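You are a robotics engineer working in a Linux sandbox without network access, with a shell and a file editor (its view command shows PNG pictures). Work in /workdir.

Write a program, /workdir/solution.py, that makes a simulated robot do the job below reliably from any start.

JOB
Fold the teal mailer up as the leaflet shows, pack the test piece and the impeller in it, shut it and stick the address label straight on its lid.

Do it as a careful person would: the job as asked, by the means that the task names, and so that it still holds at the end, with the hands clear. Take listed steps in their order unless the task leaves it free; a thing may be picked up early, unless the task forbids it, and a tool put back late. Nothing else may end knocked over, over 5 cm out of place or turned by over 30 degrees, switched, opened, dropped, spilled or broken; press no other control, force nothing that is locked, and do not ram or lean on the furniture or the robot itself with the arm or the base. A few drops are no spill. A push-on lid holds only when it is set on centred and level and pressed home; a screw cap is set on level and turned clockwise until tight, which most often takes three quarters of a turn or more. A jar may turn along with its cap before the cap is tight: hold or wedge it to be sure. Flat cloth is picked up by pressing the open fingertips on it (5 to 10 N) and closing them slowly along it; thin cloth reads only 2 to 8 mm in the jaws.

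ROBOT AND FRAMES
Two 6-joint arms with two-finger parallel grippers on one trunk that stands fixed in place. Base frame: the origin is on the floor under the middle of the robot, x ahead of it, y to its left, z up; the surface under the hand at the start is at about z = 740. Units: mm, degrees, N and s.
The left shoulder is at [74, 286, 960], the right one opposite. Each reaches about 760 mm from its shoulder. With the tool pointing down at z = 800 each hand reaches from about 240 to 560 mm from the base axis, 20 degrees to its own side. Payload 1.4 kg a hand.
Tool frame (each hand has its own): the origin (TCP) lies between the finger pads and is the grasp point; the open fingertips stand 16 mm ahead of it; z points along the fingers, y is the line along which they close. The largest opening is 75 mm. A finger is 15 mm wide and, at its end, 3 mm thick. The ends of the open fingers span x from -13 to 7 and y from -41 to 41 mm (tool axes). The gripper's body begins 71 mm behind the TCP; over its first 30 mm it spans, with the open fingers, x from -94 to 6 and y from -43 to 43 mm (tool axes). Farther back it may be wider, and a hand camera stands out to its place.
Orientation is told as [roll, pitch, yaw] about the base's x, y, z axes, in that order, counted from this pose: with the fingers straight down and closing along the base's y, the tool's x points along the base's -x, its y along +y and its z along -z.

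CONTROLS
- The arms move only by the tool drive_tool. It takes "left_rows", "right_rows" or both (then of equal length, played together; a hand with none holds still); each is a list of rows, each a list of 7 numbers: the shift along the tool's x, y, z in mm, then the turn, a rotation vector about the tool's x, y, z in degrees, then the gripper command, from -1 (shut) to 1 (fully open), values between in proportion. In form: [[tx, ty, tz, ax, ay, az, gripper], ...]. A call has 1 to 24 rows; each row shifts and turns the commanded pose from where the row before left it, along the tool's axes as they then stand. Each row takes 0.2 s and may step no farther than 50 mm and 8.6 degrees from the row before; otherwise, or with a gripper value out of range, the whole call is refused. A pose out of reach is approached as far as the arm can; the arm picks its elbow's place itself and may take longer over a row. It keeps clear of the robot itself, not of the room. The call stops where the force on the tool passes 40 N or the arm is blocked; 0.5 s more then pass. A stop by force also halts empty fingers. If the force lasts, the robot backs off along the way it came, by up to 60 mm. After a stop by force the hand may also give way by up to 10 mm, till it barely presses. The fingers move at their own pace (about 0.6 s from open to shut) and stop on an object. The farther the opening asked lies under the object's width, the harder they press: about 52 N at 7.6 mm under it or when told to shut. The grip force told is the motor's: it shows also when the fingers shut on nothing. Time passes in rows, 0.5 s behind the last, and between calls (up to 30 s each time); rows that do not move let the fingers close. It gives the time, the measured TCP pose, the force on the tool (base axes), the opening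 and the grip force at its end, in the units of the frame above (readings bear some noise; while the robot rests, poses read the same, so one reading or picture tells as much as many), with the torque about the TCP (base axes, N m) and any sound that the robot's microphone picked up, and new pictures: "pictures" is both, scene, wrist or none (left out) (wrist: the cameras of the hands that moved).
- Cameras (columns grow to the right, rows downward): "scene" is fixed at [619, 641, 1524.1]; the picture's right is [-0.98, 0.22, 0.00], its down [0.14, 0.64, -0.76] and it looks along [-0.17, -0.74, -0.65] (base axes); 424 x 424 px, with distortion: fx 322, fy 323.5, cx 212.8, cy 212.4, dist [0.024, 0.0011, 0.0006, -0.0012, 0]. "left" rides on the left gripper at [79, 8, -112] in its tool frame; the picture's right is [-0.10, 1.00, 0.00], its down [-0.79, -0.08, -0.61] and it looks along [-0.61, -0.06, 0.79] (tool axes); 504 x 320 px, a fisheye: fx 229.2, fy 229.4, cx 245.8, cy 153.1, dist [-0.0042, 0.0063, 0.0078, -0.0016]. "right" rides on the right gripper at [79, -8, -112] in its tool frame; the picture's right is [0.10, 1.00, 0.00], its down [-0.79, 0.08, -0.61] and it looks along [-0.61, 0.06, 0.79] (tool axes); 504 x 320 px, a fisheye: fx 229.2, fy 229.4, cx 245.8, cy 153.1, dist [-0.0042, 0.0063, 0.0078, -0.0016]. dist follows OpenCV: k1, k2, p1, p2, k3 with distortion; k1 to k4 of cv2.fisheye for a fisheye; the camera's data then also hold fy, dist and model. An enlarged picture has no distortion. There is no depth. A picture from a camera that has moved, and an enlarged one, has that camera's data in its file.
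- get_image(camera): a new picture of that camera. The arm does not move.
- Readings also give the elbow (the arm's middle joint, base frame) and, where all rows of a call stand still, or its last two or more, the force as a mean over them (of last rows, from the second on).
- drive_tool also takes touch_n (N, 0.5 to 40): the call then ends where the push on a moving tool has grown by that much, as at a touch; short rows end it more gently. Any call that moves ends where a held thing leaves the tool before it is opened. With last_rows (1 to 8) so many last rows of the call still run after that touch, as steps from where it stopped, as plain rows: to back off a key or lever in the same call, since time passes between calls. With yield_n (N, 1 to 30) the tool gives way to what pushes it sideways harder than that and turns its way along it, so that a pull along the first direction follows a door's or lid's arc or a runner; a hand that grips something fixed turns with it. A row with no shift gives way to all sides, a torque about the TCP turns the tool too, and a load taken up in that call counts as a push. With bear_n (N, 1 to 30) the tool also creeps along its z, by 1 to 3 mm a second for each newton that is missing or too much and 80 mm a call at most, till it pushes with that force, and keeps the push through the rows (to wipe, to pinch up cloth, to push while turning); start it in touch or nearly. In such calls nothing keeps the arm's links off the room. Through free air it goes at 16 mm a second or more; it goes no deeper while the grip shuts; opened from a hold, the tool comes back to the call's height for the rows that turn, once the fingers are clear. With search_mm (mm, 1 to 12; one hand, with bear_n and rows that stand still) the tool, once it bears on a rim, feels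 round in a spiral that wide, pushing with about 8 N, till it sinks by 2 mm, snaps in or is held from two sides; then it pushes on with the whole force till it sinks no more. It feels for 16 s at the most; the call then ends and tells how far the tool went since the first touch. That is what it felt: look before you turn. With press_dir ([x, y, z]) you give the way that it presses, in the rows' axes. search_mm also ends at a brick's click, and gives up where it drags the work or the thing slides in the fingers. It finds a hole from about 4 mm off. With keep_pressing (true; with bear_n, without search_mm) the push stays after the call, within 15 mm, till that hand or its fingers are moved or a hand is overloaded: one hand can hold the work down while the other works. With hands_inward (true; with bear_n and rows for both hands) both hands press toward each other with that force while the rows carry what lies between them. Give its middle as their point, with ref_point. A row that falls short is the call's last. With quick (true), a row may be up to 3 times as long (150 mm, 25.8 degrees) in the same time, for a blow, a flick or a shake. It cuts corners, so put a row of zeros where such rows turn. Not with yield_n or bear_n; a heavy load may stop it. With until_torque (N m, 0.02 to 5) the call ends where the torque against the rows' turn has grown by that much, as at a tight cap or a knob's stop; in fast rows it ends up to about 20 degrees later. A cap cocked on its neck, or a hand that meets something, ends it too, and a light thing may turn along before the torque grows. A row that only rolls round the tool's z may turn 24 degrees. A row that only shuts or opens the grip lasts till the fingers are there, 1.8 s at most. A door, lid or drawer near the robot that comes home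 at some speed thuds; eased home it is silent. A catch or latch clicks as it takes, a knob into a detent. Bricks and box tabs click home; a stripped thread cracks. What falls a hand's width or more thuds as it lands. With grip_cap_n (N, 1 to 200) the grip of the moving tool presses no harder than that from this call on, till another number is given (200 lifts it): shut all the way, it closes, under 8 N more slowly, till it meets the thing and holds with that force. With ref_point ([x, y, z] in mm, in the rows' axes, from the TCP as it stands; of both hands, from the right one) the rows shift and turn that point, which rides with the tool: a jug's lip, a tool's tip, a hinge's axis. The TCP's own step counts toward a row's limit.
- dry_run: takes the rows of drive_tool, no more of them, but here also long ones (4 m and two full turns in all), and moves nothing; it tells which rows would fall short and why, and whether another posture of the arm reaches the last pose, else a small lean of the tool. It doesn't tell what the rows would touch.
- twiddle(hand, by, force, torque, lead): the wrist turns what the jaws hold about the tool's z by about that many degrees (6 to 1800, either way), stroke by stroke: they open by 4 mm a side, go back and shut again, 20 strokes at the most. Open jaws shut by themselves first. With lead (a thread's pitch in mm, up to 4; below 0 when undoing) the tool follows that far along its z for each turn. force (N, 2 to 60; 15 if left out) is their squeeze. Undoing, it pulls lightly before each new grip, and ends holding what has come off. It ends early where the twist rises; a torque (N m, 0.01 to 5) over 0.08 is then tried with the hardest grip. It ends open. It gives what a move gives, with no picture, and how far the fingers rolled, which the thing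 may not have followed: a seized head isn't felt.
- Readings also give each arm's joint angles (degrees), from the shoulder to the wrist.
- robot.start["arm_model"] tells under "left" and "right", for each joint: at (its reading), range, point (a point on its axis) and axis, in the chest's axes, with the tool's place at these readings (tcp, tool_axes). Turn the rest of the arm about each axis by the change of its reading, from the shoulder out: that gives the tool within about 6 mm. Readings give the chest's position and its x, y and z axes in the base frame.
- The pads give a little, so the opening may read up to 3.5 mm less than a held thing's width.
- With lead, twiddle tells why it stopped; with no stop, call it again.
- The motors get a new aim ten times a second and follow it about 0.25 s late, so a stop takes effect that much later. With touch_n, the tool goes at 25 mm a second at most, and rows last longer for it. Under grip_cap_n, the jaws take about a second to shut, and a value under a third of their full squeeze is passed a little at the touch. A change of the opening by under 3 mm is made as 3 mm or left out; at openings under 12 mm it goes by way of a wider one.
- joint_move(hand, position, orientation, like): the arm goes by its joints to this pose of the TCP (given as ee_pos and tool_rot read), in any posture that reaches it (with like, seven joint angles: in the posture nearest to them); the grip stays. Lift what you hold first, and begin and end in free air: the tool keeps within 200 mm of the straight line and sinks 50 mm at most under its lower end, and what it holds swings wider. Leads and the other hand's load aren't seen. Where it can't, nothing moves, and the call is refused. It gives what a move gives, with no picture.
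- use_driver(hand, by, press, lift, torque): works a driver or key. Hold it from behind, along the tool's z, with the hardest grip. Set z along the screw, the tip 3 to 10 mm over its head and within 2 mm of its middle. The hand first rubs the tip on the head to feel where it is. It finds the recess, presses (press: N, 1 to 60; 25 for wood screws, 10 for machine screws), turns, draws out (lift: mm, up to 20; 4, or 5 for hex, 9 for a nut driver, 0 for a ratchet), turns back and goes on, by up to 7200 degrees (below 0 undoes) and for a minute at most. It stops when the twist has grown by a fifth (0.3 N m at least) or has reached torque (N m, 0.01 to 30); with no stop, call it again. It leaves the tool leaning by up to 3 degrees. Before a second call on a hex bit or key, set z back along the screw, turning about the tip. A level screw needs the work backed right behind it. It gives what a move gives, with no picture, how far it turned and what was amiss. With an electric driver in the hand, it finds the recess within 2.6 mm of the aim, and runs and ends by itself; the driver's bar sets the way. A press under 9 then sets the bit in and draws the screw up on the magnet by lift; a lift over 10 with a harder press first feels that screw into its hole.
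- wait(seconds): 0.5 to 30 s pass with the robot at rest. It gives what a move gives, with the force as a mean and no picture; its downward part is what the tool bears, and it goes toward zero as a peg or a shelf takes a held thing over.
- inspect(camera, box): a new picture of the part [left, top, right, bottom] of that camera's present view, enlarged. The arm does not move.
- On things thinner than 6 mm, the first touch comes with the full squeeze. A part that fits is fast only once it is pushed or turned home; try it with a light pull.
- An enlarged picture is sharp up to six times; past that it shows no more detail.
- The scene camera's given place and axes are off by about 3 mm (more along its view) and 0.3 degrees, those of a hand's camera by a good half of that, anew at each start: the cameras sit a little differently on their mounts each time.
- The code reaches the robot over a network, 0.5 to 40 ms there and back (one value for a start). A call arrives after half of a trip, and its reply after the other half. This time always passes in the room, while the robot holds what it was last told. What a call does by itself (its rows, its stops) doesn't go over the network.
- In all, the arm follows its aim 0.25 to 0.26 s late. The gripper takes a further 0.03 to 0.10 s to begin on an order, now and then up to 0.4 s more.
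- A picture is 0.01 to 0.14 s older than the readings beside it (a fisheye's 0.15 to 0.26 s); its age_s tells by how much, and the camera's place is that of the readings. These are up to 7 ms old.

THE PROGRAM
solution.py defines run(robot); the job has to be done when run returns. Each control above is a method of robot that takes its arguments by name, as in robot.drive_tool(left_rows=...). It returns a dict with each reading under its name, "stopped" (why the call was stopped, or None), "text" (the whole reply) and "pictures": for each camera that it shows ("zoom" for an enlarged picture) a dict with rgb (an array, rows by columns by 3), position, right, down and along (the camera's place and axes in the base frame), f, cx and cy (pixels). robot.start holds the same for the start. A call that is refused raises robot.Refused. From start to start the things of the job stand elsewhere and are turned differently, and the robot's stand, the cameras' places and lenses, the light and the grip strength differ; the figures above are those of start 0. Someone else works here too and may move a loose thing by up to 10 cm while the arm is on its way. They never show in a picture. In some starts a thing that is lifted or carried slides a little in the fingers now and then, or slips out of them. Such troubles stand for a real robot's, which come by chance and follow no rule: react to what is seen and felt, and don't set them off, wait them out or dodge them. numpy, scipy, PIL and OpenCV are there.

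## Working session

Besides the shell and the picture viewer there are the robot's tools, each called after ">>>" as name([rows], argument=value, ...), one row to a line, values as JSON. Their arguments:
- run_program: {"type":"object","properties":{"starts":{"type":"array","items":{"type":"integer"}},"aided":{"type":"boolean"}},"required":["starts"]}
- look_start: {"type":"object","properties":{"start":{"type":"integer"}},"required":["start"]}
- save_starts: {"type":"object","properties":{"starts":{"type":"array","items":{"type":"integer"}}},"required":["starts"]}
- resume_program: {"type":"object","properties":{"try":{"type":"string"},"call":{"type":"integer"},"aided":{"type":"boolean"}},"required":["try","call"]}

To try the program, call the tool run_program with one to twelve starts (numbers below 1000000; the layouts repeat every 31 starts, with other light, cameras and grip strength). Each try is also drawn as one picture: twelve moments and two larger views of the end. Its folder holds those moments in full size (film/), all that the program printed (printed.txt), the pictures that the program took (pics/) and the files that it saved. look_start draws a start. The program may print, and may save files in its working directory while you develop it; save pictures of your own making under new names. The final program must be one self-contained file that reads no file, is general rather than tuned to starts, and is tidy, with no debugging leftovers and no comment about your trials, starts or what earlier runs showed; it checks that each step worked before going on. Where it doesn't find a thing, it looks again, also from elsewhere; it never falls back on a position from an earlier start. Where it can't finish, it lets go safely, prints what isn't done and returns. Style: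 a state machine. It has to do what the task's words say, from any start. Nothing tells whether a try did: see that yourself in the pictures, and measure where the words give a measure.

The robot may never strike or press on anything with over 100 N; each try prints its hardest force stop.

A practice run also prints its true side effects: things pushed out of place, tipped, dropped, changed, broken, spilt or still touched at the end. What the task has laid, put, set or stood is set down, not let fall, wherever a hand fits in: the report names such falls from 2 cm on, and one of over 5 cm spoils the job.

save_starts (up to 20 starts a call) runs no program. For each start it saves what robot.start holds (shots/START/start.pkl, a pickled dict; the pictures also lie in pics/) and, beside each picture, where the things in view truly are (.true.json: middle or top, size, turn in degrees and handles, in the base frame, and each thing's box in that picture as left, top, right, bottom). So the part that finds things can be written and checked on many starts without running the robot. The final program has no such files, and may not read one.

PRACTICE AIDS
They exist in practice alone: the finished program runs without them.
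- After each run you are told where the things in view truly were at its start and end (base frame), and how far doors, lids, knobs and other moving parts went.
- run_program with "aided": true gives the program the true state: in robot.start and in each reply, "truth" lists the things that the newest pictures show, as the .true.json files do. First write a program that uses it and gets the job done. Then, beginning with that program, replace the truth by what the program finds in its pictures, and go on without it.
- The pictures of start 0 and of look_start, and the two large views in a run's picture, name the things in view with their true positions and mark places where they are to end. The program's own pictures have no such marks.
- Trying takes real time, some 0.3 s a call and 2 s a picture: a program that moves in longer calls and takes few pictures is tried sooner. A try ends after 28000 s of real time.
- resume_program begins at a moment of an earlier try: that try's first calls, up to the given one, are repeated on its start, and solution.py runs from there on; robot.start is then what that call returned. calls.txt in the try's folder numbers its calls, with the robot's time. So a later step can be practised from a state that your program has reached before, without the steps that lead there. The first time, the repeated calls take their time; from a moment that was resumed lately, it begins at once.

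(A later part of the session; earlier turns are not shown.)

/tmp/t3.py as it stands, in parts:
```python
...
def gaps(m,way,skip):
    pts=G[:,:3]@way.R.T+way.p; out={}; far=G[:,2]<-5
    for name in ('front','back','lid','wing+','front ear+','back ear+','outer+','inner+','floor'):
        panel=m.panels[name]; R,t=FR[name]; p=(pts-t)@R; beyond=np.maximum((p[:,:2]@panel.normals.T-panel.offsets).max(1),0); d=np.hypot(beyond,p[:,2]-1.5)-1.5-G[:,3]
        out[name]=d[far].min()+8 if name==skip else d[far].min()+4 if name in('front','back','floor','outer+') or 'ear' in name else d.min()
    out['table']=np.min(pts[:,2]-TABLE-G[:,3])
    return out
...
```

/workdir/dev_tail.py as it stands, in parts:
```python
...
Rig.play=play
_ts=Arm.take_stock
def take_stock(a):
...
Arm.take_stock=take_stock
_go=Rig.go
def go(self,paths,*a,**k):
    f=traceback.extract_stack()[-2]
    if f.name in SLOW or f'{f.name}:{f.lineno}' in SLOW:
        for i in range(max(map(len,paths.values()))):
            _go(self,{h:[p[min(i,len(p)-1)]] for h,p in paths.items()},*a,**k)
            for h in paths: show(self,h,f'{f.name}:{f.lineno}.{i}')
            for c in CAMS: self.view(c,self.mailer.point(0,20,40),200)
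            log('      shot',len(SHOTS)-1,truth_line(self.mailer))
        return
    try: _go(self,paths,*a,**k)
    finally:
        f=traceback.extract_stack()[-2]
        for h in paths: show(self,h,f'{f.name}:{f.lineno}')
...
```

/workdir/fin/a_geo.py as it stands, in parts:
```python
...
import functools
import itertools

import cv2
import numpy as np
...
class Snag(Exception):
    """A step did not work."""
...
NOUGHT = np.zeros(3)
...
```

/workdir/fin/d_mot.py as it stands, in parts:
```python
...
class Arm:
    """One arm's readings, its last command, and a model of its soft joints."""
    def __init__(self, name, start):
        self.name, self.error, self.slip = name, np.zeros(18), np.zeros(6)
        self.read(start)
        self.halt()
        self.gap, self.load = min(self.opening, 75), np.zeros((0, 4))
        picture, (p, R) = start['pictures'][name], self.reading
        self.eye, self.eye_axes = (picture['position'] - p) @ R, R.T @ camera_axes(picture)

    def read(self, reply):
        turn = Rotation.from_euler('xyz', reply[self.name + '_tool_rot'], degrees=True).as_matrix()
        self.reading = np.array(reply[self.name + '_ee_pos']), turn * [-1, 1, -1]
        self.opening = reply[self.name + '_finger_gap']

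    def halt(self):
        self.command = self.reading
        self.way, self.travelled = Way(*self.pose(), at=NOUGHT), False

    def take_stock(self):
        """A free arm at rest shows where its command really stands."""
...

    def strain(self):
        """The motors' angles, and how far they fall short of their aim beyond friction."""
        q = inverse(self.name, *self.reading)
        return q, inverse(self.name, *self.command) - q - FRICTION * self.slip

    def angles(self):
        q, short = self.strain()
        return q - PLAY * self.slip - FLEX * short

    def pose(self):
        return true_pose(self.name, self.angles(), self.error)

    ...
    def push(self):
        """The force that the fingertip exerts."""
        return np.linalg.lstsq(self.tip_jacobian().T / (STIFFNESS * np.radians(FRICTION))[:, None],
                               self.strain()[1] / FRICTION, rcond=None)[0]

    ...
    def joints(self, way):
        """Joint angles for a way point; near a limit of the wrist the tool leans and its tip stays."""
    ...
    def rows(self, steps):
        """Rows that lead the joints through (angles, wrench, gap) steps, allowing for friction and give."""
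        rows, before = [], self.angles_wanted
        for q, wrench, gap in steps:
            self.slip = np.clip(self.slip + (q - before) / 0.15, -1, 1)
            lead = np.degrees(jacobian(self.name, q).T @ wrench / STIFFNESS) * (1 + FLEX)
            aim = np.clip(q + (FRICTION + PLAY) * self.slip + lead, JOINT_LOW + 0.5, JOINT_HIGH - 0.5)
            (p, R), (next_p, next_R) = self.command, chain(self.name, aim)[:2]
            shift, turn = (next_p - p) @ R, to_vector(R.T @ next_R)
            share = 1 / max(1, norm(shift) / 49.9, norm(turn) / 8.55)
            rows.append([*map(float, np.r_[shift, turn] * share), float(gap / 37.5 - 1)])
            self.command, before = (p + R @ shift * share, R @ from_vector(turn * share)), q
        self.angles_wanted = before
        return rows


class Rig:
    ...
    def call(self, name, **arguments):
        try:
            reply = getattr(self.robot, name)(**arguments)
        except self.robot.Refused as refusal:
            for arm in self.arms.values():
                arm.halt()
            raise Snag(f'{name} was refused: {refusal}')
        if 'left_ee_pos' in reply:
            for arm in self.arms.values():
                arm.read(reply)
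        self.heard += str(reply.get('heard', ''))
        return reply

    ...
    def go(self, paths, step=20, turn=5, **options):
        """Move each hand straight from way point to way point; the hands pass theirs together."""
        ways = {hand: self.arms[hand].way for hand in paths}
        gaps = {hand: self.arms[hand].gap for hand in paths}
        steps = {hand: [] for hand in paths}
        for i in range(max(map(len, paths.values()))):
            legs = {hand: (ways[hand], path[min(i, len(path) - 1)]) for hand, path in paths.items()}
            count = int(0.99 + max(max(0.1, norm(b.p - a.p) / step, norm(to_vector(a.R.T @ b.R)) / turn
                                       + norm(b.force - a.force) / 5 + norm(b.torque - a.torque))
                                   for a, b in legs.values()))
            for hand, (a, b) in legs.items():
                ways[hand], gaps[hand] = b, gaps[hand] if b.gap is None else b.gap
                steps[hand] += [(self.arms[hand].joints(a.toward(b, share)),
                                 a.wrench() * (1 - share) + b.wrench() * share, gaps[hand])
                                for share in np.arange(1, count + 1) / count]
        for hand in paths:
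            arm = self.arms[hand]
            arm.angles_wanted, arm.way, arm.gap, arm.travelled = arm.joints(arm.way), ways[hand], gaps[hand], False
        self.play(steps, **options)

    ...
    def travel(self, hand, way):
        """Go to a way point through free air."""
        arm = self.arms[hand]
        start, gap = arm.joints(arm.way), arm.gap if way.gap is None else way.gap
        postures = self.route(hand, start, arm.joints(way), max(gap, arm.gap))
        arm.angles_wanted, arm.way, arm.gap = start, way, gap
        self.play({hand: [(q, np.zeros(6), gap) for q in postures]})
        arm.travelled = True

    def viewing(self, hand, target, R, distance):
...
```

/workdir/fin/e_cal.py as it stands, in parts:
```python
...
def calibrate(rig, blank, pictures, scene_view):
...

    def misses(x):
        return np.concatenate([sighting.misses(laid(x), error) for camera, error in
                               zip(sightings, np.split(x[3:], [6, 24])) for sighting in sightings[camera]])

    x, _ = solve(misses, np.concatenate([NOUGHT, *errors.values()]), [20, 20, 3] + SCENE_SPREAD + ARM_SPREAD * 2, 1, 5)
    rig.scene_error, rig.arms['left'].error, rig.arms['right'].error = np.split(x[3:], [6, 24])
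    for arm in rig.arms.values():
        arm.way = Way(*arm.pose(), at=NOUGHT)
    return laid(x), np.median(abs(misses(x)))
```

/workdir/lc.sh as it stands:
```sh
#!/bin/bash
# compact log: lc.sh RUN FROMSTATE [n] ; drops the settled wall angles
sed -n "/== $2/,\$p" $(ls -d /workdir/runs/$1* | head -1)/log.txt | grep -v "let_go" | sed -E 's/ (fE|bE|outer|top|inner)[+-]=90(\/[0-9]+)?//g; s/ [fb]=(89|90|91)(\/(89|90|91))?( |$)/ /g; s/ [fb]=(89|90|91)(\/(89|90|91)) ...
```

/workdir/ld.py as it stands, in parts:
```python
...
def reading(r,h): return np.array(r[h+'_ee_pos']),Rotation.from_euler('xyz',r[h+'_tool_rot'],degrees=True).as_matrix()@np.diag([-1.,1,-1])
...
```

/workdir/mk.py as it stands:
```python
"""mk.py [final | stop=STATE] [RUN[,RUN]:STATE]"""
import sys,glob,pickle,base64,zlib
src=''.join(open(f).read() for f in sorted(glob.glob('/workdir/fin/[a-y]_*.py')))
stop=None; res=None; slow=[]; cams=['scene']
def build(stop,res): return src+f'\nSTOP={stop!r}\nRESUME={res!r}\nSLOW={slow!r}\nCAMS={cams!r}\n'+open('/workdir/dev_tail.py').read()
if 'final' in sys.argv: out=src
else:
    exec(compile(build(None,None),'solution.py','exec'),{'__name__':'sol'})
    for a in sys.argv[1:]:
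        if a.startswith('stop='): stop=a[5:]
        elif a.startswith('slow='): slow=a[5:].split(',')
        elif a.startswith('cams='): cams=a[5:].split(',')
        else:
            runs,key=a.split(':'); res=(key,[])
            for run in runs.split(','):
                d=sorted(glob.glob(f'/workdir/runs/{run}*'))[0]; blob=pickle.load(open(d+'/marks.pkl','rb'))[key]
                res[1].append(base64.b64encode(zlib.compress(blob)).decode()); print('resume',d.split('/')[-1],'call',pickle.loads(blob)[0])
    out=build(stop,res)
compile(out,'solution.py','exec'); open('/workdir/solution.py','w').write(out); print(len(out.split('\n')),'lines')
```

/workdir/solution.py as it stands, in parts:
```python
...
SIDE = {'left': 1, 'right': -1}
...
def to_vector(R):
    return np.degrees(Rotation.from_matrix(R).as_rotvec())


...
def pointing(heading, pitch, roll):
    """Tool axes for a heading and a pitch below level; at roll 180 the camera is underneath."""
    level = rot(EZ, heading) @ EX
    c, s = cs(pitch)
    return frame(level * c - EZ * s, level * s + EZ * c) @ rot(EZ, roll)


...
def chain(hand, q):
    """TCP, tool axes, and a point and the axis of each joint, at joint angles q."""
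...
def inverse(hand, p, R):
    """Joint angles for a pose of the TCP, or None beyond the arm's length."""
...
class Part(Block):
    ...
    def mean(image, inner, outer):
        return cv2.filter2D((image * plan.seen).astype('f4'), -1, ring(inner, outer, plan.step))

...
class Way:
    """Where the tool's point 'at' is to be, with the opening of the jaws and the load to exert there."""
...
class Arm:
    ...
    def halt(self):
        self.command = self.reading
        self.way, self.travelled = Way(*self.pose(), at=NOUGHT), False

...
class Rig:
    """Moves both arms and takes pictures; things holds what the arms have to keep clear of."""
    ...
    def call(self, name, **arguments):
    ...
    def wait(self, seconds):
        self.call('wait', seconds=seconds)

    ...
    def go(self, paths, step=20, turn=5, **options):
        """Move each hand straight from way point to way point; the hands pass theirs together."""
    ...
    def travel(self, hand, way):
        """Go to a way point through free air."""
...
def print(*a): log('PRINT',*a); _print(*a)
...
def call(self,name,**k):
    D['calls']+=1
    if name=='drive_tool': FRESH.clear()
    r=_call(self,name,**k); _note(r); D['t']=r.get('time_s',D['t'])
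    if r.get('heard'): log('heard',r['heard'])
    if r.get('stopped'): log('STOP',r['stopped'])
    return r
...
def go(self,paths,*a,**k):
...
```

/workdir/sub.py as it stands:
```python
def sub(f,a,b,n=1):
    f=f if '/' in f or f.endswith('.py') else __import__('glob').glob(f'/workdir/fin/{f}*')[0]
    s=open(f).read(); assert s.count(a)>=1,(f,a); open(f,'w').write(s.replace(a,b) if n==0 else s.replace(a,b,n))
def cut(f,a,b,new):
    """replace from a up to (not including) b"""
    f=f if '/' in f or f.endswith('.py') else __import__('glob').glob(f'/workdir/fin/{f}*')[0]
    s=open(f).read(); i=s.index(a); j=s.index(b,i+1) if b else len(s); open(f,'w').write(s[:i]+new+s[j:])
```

```bash
cd /workdir && python3 mk.py final >/dev/null && cat >> solution.py <<'E'

np.set_printoptions(precision=2,suppress=True,linewidth=200)
def run(robot):
    g=Rig(robot)
    def raw(qs,**k):
        rows={}
        for h,path in qs.items():
            a=g.arms[h]; rows[h+'_rows']=[]
            for q in path:
                (p,R),(p2,R2)=a.command,chain(h,q)[:2]
                rows[h+'_rows'].append([*map(float,np.r_[(p2-p)@R,to_vector(R.T@R2)]),-1.0]); a.command=p2,R2
        return g.call('drive_tool',**rows,**k)
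    def test(tag):
        q0={h:inverse(h,*a.command) for h,a in g.arms.items()}; out={h:[] for h in SIDE}
        for s in (1,-1):
            d=s*np.array([2,2,-2,2,2,2])
            raw({h:[q+d*f for f in (0.7,1.4,1.4,1.4,1.1,0.8,0.6,0.4,0.2,0,0,0)] for h,q in q0.items()}); g.wait(0.5)
            for h,a in g.arms.items(): out[h].append(inverse(h,*a.reading))
        for h,a in g.arms.items():
            q=np.mean(out[h],0); print(tag,h,q-q0[h],chain(h,q)[0]-chain(h,q0[h])[0])
    def W(h,z,x=330): return Way(np.array([x,330*SIDE[h],z]),pointing(0,80,180),0)
    def sync(step,t):
        t0=g.call('wait',seconds=0.5); before={h:a.reading[0] for h,a in g.arms.items()}
        r=g.call('drive_tool',right_rows=[[0,0,-step,0,0,0,-1.0]]*20,touch_n=t)
        print('sync',r['stopped'],r['time_s']-t0['time_s'],[a.reading[0]-before[h] for h,a in g.arms.items()])
        for a in g.arms.values(): a.halt()
    for h in SIDE: g.travel(h,W(h,900))
    test('base')
    for k in range(4):
        g.go({h:[W(h,900 if h=='left' else 800)] for h in SIDE})
        try: g.go({'left':[W('left',900,480)],'right':[W('right',670)]},step=12)
        except Snag as e: print(e)
        if k%2: sync(0.3 if k==1 else 1,0.5)
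        g.go({h:[W(h,900)] for h in SIDE}); test(f'stop{k}')
    sync(0.3,0.5); test('sync')
E
```

```text
(no output)
```

>>> run_program(starts=[0], aided=true)

```text
start 0: the program ran to its end; ended at 84 s after 44 calls; force stops 4, the hardest at 54 N; side effects: none; picture: runs/088_start0/film.png
truly, at the start (base frame, mm): teal mailer middle [487.0, -158.0, 741.0], turned 99.0 degrees; test piece middle [434.0, 111.0, 749.0], turned 162.0 degrees; teal mailer inside top [483.0, -158.0, 743.0], turned 99.0 degrees; impeller middle [428.0, 209.0, 749.0], turned -119.0 degrees; address label middle [477.0, -477.0, 815.0], turned -125.0 degrees; teal mailer lid middle [315.0, -185.0, 741.0], turned to -0.0 degrees (shut 90.0, open 0.0); teal mailer back wall middle [400.0, -172.0, 741.0], turned to -0.0 degrees (shut 90.0, open 0.0); teal mailer left lid wing middle [331.0, -289.0, 741.0], turned to 0.0 degrees (shut 90.0, open 0.0); teal mailer tuck flap middle [233.0, -198.0, 741.0], turned to -0.0 degrees (shut 90.0, open 0.0); teal mailer left back ear middle [420.0, -285.0, 741.0], turned to 0.0 degrees (shut 90.0, open 0.0); teal mailer right lid wing middle [298.0, -81.0, 741.0], turned to 0.0 degrees (shut 90.0, open 0.0); teal mailer right back ear middle [384.0, -58.0, 741.0], turned to 0.0 degrees (shut 90.0, open 0.0); teal mailer left outer wall middle [507.0, -281.0, 741.0], turned to -0.0 degrees (shut 90.0, open 0.0); teal mailer right inner wall middle [457.0, 34.0, 741.0], turned to 0.0 degrees (shut 90.0, open 0.0); teal mailer right wall top middle [462.0, 0.0, 741.0], turned to 0.0 degrees (shut 90.0, open 0.0); teal mailer right outer wall middle [468.0, -34.0, 741.0], turned to -0.0 degrees (shut 90.0, open 0.0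)
truly, at the end (base frame, mm): teal mailer middle [487.0, -157.0, 741.0], turned 99.0 degrees; test piece middle [434.0, 111.0, 749.0], turned 162.0 degrees; teal mailer inside top [483.0, -158.0, 743.0], turned 99.0 degrees; impeller middle [428.0, 209.0, 749.0], turned -119.0 degrees; address label middle [477.0, -477.0, 815.0], turned -125.0 degrees; teal mailer left lid wing middle [330.0, -287.0, 742.0], turned to 0.0 degrees (shut 90.0, open 0.0); teal mailer left back ear middle [418.0, -284.0, 742.0], turned to 0.0 degrees (shut 90.0, open 0.0); teal mailer lid middle [314.0, -183.0, 741.0], turned to -0.0 degrees (shut 90.0, open 0.0); teal mailer tuck flap middle [232.0, -195.0, 741.0], turned to -0.0 degrees (shut 90.0, open 0.0); teal mailer back wall middle [400.0, -170.0, 742.0], turned to 0.0 degrees (shut 90.0, open 0.0); teal mailer left wall top middle [511.0, -315.0, 742.0], turned to 0.0 degrees (shut 90.0, open 0.0); teal mailer left outer wall middle [505.0, -281.0, 742.0], turned to 0.0 degrees (shut 90.0, open 0.0); teal mailer left inner wall middle [516.0, -349.0, 742.0], turned to -0.0 degrees (shut 90.0, open 0.0); label feeder middle [508.0, -499.0, 777.0], turned -125.0 degrees; teal mailer right lid wing middle [298.0, -79.0, 742.0], turned to 0.0 degrees (shut 90.0, open 0.0); teal mailer left front ear middle [590.0, -258.0, 742.0], turned to 0.0 degrees (shut 90.0, open 0.0)
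truly, parts that move: teal mailer lid turns from 90 (shut) to 0 (open) degrees: -0 at the start, -0 to -0 on the way, -0 at the end; teal mailer back wall turns from 90 (shut) to 0 (open) degrees: -0 at the start, -0 to -0 on the way, 0 at the end; teal mailer left lid wing turns from 90 (shut) to 0 (open) degrees: 0 at the start, 0 to 0 on the way, 0 at the end; teal mailer tuck flap turns from 90 (shut) to 0 (open) degrees: -0 at the start, -0 to -0 on the way, -0 at the end; teal mailer left back ear turns from 90 (shut) to 0 (open) degrees: 0 at the start, 0 to 0 on the way, 0 at the end; teal mailer right lid wing turns from 90 (shut) to 0 (open) degrees: 0 at the start, 0 to 0 on the way, 0 at the end; teal mailer right back ear turns from 90 (shut) to 0 (open) degrees: 0 at the start, 0 to 0 on the way, 0 at the end; teal mailer left outer wall turns from 90 (shut) to 0 (open) degrees: -0 at the start, -0 to -0 on the way, 0 at the end
base left [-0.02 -0.13  0.28 -0.14 -0.18  0.04] [-0.77 -0.54 -0.65]
base right [ 0.1   0.21 -0.03  0.17  0.07  0.11] [-0.67  0.44 -0.77]
stopped in row 11 (right hand): the force on the tool passed its limit at 54 N (the readings are from after the stop); the commanded pose is now the measured one
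stop0 left [ 0.04 -0.87  0.45  0.17  0.1   0.31] [-2.49 -0.44  1.86]
stop0 right [-0.05 -0.62  1.9  -2.2   0.23  0.2 ] [-0.4  -0.71 -5.38]
stopped in row 10 (right hand): the force on the tool passed its limit at 50 N (the readings are from after the stop); the commanded pose is now the measured one
sync stopped in row 4 (right hand): the force on the tool changed by as much as was asked; the commanded pose now lies on the row's line, as far along as the tool got 1.2999999999999972 [array([ 0. ,  0.2, -0.2]), array([-0.6, -0.1, -0.1])]
stop1 left [ 0.06 -0.17  0.23 -0.01  0.02  0.03] [-1.02 -0.39 -0.25]
stop1 right [ 0.06  0.04  0.11 -0.13  0.16  0.13] [-0.07 -0.06 -0.65]
stopped in row 11 (right hand): the force on the tool passed its limit at 48 N (the readings are from after the stop); the commanded pose is now the measured one
stop2 left [ 0.13 -0.72  0.19  0.46  0.24  0.15] [-2.43 -0.29  2.3 ]
stop2 right [-0.05 -0.34  1.71 -1.84  0.12 -0.09] [-1.11 -0.55 -5.84]
stopped in row 10 (right hand): the force on the tool passed its limit at 49 N (the readings are from after the stop); the commanded pose is now the measured one
sync stopped in row 2 (right hand): the force on the tool changed by as much as was asked; the commanded pose now lies on the row's line, as far along as the tool got 0.8999999999999986 [array([ 0.1, -0.1, -0.2]), array([-1.2, -0.1, -0.2])]
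stop3 left [0.09 0.09 0.03 0.12 0.13 0.2 ] [-0.72 -0.29 -0.51]
stop3 right [ 0.04  0.31 -0.05 -0.05 -0.02 -0.01] [ 0.31  0.19 -1.12]
sync stopped in row 3 (right hand): the force on the tool changed by as much as was asked; the commanded pose now lies on the row's line, as far along as the tool got 1.1000000000000085 [array([0., 0., 0.]), array([0.1, 0.2, 0. ])]
sync left [0.06 0.   0.09 0.11 0.03 0.06] [-0.9  -0.35 -0.4 ]
sync right [ 0.11  0.67 -0.64  0.6   0.66  0.49] [ 0.2  -1.05 -0.2 ]
```

```bash
cd /workdir && grep -h "label fit" runs/083*/log.txt | cut -c1-200 | sed -E 's/ +/ /g'; for s in 37 46 60 33; do W=150 ./lc.sh 083_start$s stick 14 | grep -v fit; done | head -40
```

```text
[435 888s] label fit seen 0.71 [490.2 47.8 852.3] yaw -53.0 pitch -38 true [489.0, 48.0, 850.0] -54.0 39 [823.0, 878.0] in box [ 24.3 8.6 109. ] 1.0
[439 890s] label fit seen 0.71 [489.4 49.3 852.1] yaw -54.0 pitch -38 true [489.0, 50.0, 850.0] -56.0 39 [822.0, 878.0] in box [ 22.7 9.7 109. ] -1.0
[455 940s] label fit seen 0.94 [478.5 46. 805. ] yaw -56.8 pitch 0 true [479.0, 47.0, 804.0] -57.0 2 [802.0, 806.0] in box [21.4 0.9 63. ] -2.0
[462 950s] label fit seen 0.94 [491.2 44.3 850.6] yaw -57.2 pitch -38 true [491.0, 41.0, 848.0] -58.0 40 [820.0, 876.0] in box [ 27.4 7.3 107. ] -1.0
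[467 953s] label fit seen 0.87 [490.1 51.7 848.1] yaw -55.8 pitch -38 true [490.0, 48.0, 846.0] -56.0 40 [818.0, 874.0] in box [ 21. 10.2 105. ] 1.0
[429 900s] label fit seen 0.74 [484. 112.7 852.6] yaw -57.3 pitch -36 true [487.0, 112.0, 851.0] -57.0 39 [824.0, 879.0] in box [ 21.5 7.5 110. ] 0.0
[433 903s] label fit seen 0.80 [488. 111.4 850. ] yaw -57.2 pitch -37 true [491.0, 111.0, 849.0] -57.0 39 [821.0, 877.0] in box [ 24.6 10.3 108. ] 0.0
[450 954s] label fit seen 0.94 [482.4 104.6 805. ] yaw -58.3 pitch 0 true [485.0, 104.0, 804.0] -58.0 2 [802.0, 806.0] in box [27.2 1.4 63. ] -1.0
[451 946s] label fit seen 0.86 [486.8 39.4 852.9] yaw -55.2 pitch -39 true [485.0, 38.0, 852.0] -56.0 39 [824.0, 879.0] in box [ 28.3 -1. 111. ] 0.0
[455 949s] label fit seen 0.87 [491.4 49.5 852.1] yaw -56.8 pitch -39 true [490.0, 48.0, 851.0] -58.0 40 [823.0, 879.0] in box [ 22.8 8.8 110. ] -2.0
[472 999s] label fit seen 1.00 [479. 46.5 805. ] yaw -57.6 pitch 0 true [478.0, 45.0, 804.0] -57.0 2 [802.0, 806.0] in box [20.5 -1.8 63. ] -1.0
[379 792s] label fit seen 0.68 [492.3 48.4 856.8] yaw -56.5 pitch -37 true [492.0, 49.0, 855.0] -57.0 38 [828.0, 882.0] in box [ 25.9 10.6 114. ] 0.0
[396 843s] label fit seen 1.00 [483.4 41.8 805. ] yaw -58.2 pitch 0 true [483.0, 43.0, 804.0] -58.0 2 [802.0, 806.0] in box [26.1 -0.2 63. ] -1.0
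== stick
aim_label:1861 r tip [21.9 -11.9 128.8] err [-3.1 -0.9 0.8] push [0.3 1.4 -0.3] gap 0.3
aim_label:1861 r tip [26. -9.2 126.6] err [-2.3 -1.7 -1.4] push [0.3 0.7 0.1] gap 0.3
stick:1891 r tip [26.7 -23.2 71.6] err [-1.1 -0.7 -0.4] push [0.1 1.7 -1. ] gap 0.3
stick:1892 l tip [27.4 30.5 70.3] err [2.4 -1.5 6.3] push [2.4 0.3 -8.7] gap 0.0
stick:1893 r tip [27.2 -47.5 78.8] err [-0.5 -0. -1.2] push [-0. 0.2 0.2] gap 12.2
stick:1894 r tip [26.3 -68.6 105.9] err [-1.3 -0. -0.1] push [0.1 1.9 -0.8] gap 12.2
stick:1895 l tip [26.2 29.7 107.9] err [1.2 -2.3 1.9] push [0. 0.3 -0.5] gap 0.0
end cpu 3 box 469,126,-57 err -3.1,1.4,-0.4 lid=90/91 flap=90/88 wing+=90/103 wing-=90
== smooth
== stick
aim_label:1861 r tip [23.5 -12.4 124.7] err [-1.5 -1.4 -3.3] push [0.3 -0.4 0.5] gap 0.3
aim_label:1861 r tip [22.6 -1.5 124. ] err [0.4 -1.5 -4. ] push [0.1 -1. 0.6] gap 0.3
stick:1891 r tip [20. -17. 69.5] err [-1.5 -1.2 -2.5] push [0.2 0.2 -0.2] gap 0.3
stick:1892 l tip [27.1 32.5 69.6] err [2.1 0.5 5.6] push [2. -0.1 -8.1] gap 0.0
stick:1893 r tip [20.5 -42.8 77.5] err [-0.8 -2. -2.5] push [-0.1 1.2 -0.3] gap 12.2
stick:1894 r tip [20.9 -61.5 105.6] err [-0.4 0.3 -0.4] push [0.1 -0.2 -0. ] gap 12.2
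stick:1895 l tip [25.8 34. 107.1] err [0.8 2. 1.1] push [0.8 0.1 -1.2] gap 0.0
end cpu 3 box 470,62,-56 err -2.6,2.6,-0.3 b=87/91 lid=90/91 flap=90/88 wing+=90/103 wing-=90
== smooth
== stick
aim_label:1861 r tip [24.2 -6.5 132.2] err [-0.8 4.5 4.2] push [-0.1 -0.8 0.4] gap 0.3
stick:1891 r tip [26.2 -20.7 76. ] err [0.6 5.5 4. ] push [-0.5 -2. 1.4] gap 0.3
stick:1892 l tip [26. 31.8 68.8] err [1. -0.2 4.8] push [2.6 0.1 -8.8] gap 0.0
stick:1893 r tip [27.3 -45.4 83.1] err [1.7 5.8 3.1] push [-0.8 -3.4 2.3] gap 12.2
stick:1894 r tip [24.7 -66.1 110.9] err [-0.8 6.1 4.9] push [-0.3 -1.6 0.6] gap 12.2
stick:1895 l tip [25.3 31. 105. ] err [0.3 -1. -1. ] push [-0.4 0. 0. ] gap 0.0
end cpu 2 box 469,65,-57 err -0.5,-0.4,0.2 f=86/89 b=88/91 lid=90/91 flap=90/88 wing+=90/103 wing-=90/103
== smooth
smooth:1902 l tip [41.4 -34.6 105.7] err [-0.6 1.4 -0.3] push [-0.3 -0.3 0.9] gap 0.0
== stick
aim_label:1861 r tip [25.7 -9.6 126.9] err [0.7 1.4 -1.1] push [-0.2 0.2 -0.1] gap 0.3
aim_label:1861 r tip [26.5 -8.2 126.3] err [1.7 0.8 -1.7] push [-0.4 -0. 0.3] gap 0.3
stick:1891 r tip [24.2 -19.9 81.4] err [1.2 4.1 9.4] push [-0.4 -0.4 -0.6] gap 0.3
stick:1892 l tip [29.2 35.5 71.2] err [4.2 3.5 7.2] push [2.5 -0.2 -9. ] gap 0.0
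stick:1893 r tip [22.5 -46.5 78.6] err [0.6 2.5 -1.4] push [-0.4 -0.8 -0. ] gap 12.2
stick:1894 r tip [22.5 -67. 105.4] err [1.5 2.9 -0.6] push [-0.8 -0.2 0.6] gap 12.2
stick:1895 l tip [24.9 34.5 104.3] err [-0.1 2.5 -1.7] push [-0.3 -0.4 0.4] gap 0.0
end cpu 3 box 468,63,-55 err -2.0,1.1,0.4 b=88/91 lid=90/91 flap=90/88 wing+=90/103 wing-=90/103
== smooth
```

```bash
cd /workdir && python3 - <<'E'
exec(open('/workdir/sub.py').read())
sub('a_',"import itertools\n","import itertools\nimport re\n")
# --- resync
cut('d_',"        self.read(start)\n        self.halt()","        picture, (p, R) = start","""        self.read(start)
        self.command, self.gap, self.load = self.reading, min(self.opening, 75), np.zeros((0, 4))
        self.halt()
""")
cut('d_',"    def halt(self):","    def strain(self):",'''    def halt(self):
        """Stay here, with no push."""
        self.way, self.step = Way(*self.pose(), at=NOUGHT), (self.angles(), np.zeros(6), self.gap)

''')
sub('d_',"        self.angles_wanted = before\n        return rows","        self.angles_wanted, self.step = before, steps[-1]\n        return rows")
sub('d_',"""            for arm in self.arms.values():
                arm.halt()
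            raise Snag(f'{name} was refused""","""            raise Snag(f'{name} was refused""")
cut('d_',"        for arm in self.arms.values():\n            if arm.travelled:","    def go(self",'''
    def regain(self):
        """A stop leaves both commands unknown; a touch felt at rest sets that of the idle arm to its reading."""
        self.wait(0.5)
        for hand, arm in self.arms.items():
            self.call('drive_tool', touch_n=0.5, **{hand + '_rows': [[0, 0, -0.3, 0, 0, 0, arm.step[2] / 37.5 - 1]] * 20})
        for arm in self.arms.values():
            arm.command, arm.slip = arm.reading, np.zeros(6)
            arm.angles_wanted = arm.angles()

    def play(self, steps, **options):
        """Drive the hands through their steps; after a stop an idle hand takes up its push again."""
        done, count = 0, len(next(iter(steps.values())))
        while done < count:
            reply = self.call('drive_tool', **options, **{
                hand + '_rows': self.arms[hand].rows(steps[hand][done:done + 24]) for hand in steps})
            trouble = reply['stopped'] or ' '.join(str(reply[key]) for key in reply if 'reach' in key)
            if not trouble:
                done += 24
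                continue
            done = min(done + int([*re.findall(r'row (\\d+)', trouble), 1][0]), count) - 1
            for hand in steps:
                self.arms[hand].step = steps[hand][done]
            self.regain()
            for hand, arm in self.arms.items():
                if hand not in steps and arm.step[1].any():
                    self.call('drive_tool', **{hand + '_rows': arm.rows([arm.step] * 2)})
            if 'left the tool' not in trouble:
                for arm in map(self.arms.get, steps):
                    arm.gap = arm.step[2]
                    arm.halt()
                raise Snag(trouble.split(' (the readings')[0])

''')
sub('d_',"arm.angles_wanted, arm.way, arm.gap, arm.travelled = arm.joints(arm.way), ways[hand], gaps[hand], False","arm.angles_wanted, arm.way, arm.gap = arm.joints(arm.way), ways[hand], gaps[hand]")
sub('d_',"        arm.travelled = True\n","")
sub('e_',"        arm.way = Way(*arm.pose(), at=NOUGHT)","        arm.halt()")
cut('dev_tail.py',"_ts=Arm.take_stock","_go=Rig.go","")
E
sed -n '/def settle/,/def go/p' fin/d_mot.py; cat fk.py | head -80
```

```text
    def settle(self):
        """Wait till the arms have stopped swinging."""
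        for _ in range(6):
            before = [arm.reading[0] for arm in self.arms.values()]
            self.wait(0.5)
            if max(norm(arm.reading[0] - p) for arm, p in zip(self.arms.values(), before)) < 1:
                break

    def regain(self):
        """A stop leaves both commands unknown; a touch felt at rest sets that of the idle arm to its reading."""
        self.wait(0.5)
        for hand, arm in self.arms.items():
            self.call('drive_tool', touch_n=0.5, **{hand + '_rows': [[0, 0, -0.3, 0, 0, 0, arm.step[2] / 37.5 - 1]] * 20})
        for arm in self.arms.values():
            arm.command, arm.slip = arm.reading, np.zeros(6)
            arm.angles_wanted = arm.angles()

    def play(self, steps, **options):
        """Drive the hands through their steps; after a stop an idle hand takes up its push again."""
        done, count = 0, len(next(iter(steps.values())))
        while done < count:
            reply = self.call('drive_tool', **options, **{
                hand + '_rows': self.arms[hand].rows(steps[hand][done:done + 24]) for hand in steps})
            trouble = reply['stopped'] or ' '.join(str(reply[key]) for key in reply if 'reach' in key)
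            if not trouble:
                done += 24
                continue
            done = min(done + int([*re.findall(r'row (\d+)', trouble), 1][0]), count) - 1
            for hand in steps:
                self.arms[hand].step = steps[hand][done]
            self.regain()
            for hand, arm in self.arms.items():
                if hand not in steps and arm.step[1].any():
                    self.call('drive_tool', **{hand + '_rows': arm.rows([arm.step] * 2)})
            if 'left the tool' not in trouble:
                for arm in map(self.arms.get, steps):
                    arm.gap = arm.step[2]
                    arm.halt()
                raise Snag(trouble.split(' (the readings')[0])

    def go(self, paths, step=20, turn=5, **options):
"""A fake robot: perfect kinematics, drawn pictures of the mailer as the program believes it to be."""
import pickle,glob,json,numpy as np,cv2,sys,time
G={'__name__':'sol'}; exec(compile(open('/workdir/solution.py').read(),'solution.py','exec'),G); globals().update({k:v for k,v in G.items() if not k.startswith('__')})
class Fake:
    class Refused(Exception): pass
    def __init__(s,n):
        s.start=pickle.load(open(f'/workdir/shots/{n}/start.pkl','rb')); s.start['truth']=sum([json.load(open(f))['things'] for f in glob.glob(f'/workdir/shots/{n}/pics/*.true.json')],[])
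        s.r={k:v for k,v in s.start.items() if k!='truth'}; s.r['stopped']=None; s.t=0
        t=[t for t in s.start['truth'] if t['name']=='teal mailer'][0]; s.m=Mailer(x=t['centre'][0],y=t['centre'][1],yaw=t['yaw'])
        s.mount={h:Arm(h,s.start) for h in SIDE}
    def pose(s,h): return np.array(s.r[h+'_ee_pos']),Rotation.from_euler('xyz',s.r[h+'_tool_rot'],degrees=True).as_matrix()*[-1,1,-1]
    def drive_tool(s,**k):
        s.r=dict(s.r); s.t+=.5+.2*len(k.get('left_rows') or k['right_rows']); s.r['time_s']=s.t
        for h in SIDE:
            p,R=s.pose(h)
            for w in k.get(h+'_rows',[]):
                assert norm(w[:3])<=50 and norm(w[3:6])<=8.6 and -1<=w[6]<=1
                p,R=p+R@w[:3],R@from_vector(w[3:6]); s.r[h+'_finger_gap']=(w[6]+1)*37.5
            s.r[h+'_ee_pos'],s.r[h+'_tool_rot']=p,Rotation.from_matrix(R*[-1,1,-1]).as_euler('xyz',degrees=True)
        s.r['heard']='click'; return s.r
    def wait(s,seconds): s.t+=seconds; return s.r
    def draw(s,cam):
        pic=dict(s.start['pictures'][cam]); eye,axes=pic['position'],camera_axes(pic)
        if cam!='scene': p,R=s.pose(cam); eye,axes=p+R@s.mount[cam].eye,R@s.mount[cam].eye_axes
        pic['rgb']=np.full_like(pic['rgb'],(190,178,160)); pic['rgb'][View(pic,eye,axes).silhouette(s.m)>0]=(40,140,140); return pic
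    def get_image(s,camera): return {'pictures':{camera:s.draw(camera)}}
    def inspect(s,camera,box): return {'pictures':{'zoom':s.draw(camera)}}
def patch(F):
    T={t['name']:t for t in F.start['truth']}
    def seek(self,name,last=None):
        t=T[name.replace('label','address label')]; return Label(x=t['centre'][0],y=t['centre'][1],z=815,yaw=t['yaw']) if name=='label' else Part(t['centre'] if last is None else last,t['yaw'])
    Job.seek=seek; G['is_bare']=lambda *a:True
    def cal(self): self.mailer=F.m; self.spare=20; self.aside('right'); self.aside('left')
    Job.calibrate=cal; Job.measure=lambda self,*a,**k:len(sys.argv)>2 and log('   measure',self.mailer.origin,self.mailer['yaw']); Job.holds_card=Job.rather=lambda *a:None; Job.spot_blank=lambda s:(s.mailer,None)
    Rig.view=lambda self,*a,**k:self
    G['contents']=lambda job,m:{n:28 for n in PARTS if n not in job.things}; Job.look_in=(lambda f:lambda s:(setattr(s,'views',[s]),f(s))[1])(Job.look_in)
    G['fit']=lambda s,*a,**k:(s,0,1)
    G['find_part']=lambda job,name:(Part(job.last_seen[name]),1)
    Arm.angles=lambda a:getattr(a,'angles_wanted',None) if hasattr(a,'angles_wanted') else inverse(a.name,*a.reading)
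    rd=Arm.read; Arm.take_stock=lambda a:None
    def read(a,r):
        rd(a,r)
        a.opening=51 if abs(a.opening-40)<.1 else 40 if abs(a.opening-30)<.1 else max(a.opening,5)
    Arm.read=read; import io; G['show']=lambda *a:None
    pl=Rig.play
    def play(self,steps,**k):
        f=[x for x in traceback.extract_stack() if x.name not in('go','play','travel','g','press_on')][-1]; Q={h:[s[0] for s in steps[h]] if h in steps else [self.arms[h].angles()]*len(next(iter(steps.values()))) for h in SIDE}; bad=[]
        B={h:[self.arms[h].balls(q,self.arms[h].gap) for q in Q[h]] for h in SIDE}
        d=min((cdist(a[0],b[0])-a[1][:,None]-b[1]).min() for a,b in zip(B['left'],B['right']))
        if d<8: bad.append(f'arms {d:.0f}')
        for h in steps:
            for nm,th,lim in (('trunk',ROOM['trunk'],8),('easel',ROOM['easel'],5),('table',ROOM['table'],-4),('feeder',self.things.get('feeder'),8)):
                d=min((th.distance(c)-r)[3:].min() for c,r in B[h]) if th else 99
                if d<lim: bad.append(f'{h} {nm} {d:.0f}')
            d=min(q[2] for q in Q[h])
            if d<24: bad.append(f'{h} elbow {d:.0f}')
        if bad: log('  !',f.name,f.lineno,*bad)
        return pl(self,steps,**k)
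    Rig.play=play
if __name__=='__main__':
    import os; os.makedirs('/tmp/fk',exist_ok=True); os.chdir('/tmp/fk')
    t=time.time(); F=Fake(int(sys.argv[1])); patch(F); G['_print']=lambda *a:None; run(F); sys.stdout.write(f'--- {sys.argv[1]} robot {F.t:.0f} cpu {time.time()-t:.0f} calls {D["calls"]}\n'+''.join(l+'\n' for l in LOG if len(sys.argv)>2 or '==' not in l and ' end ' not in l))
```

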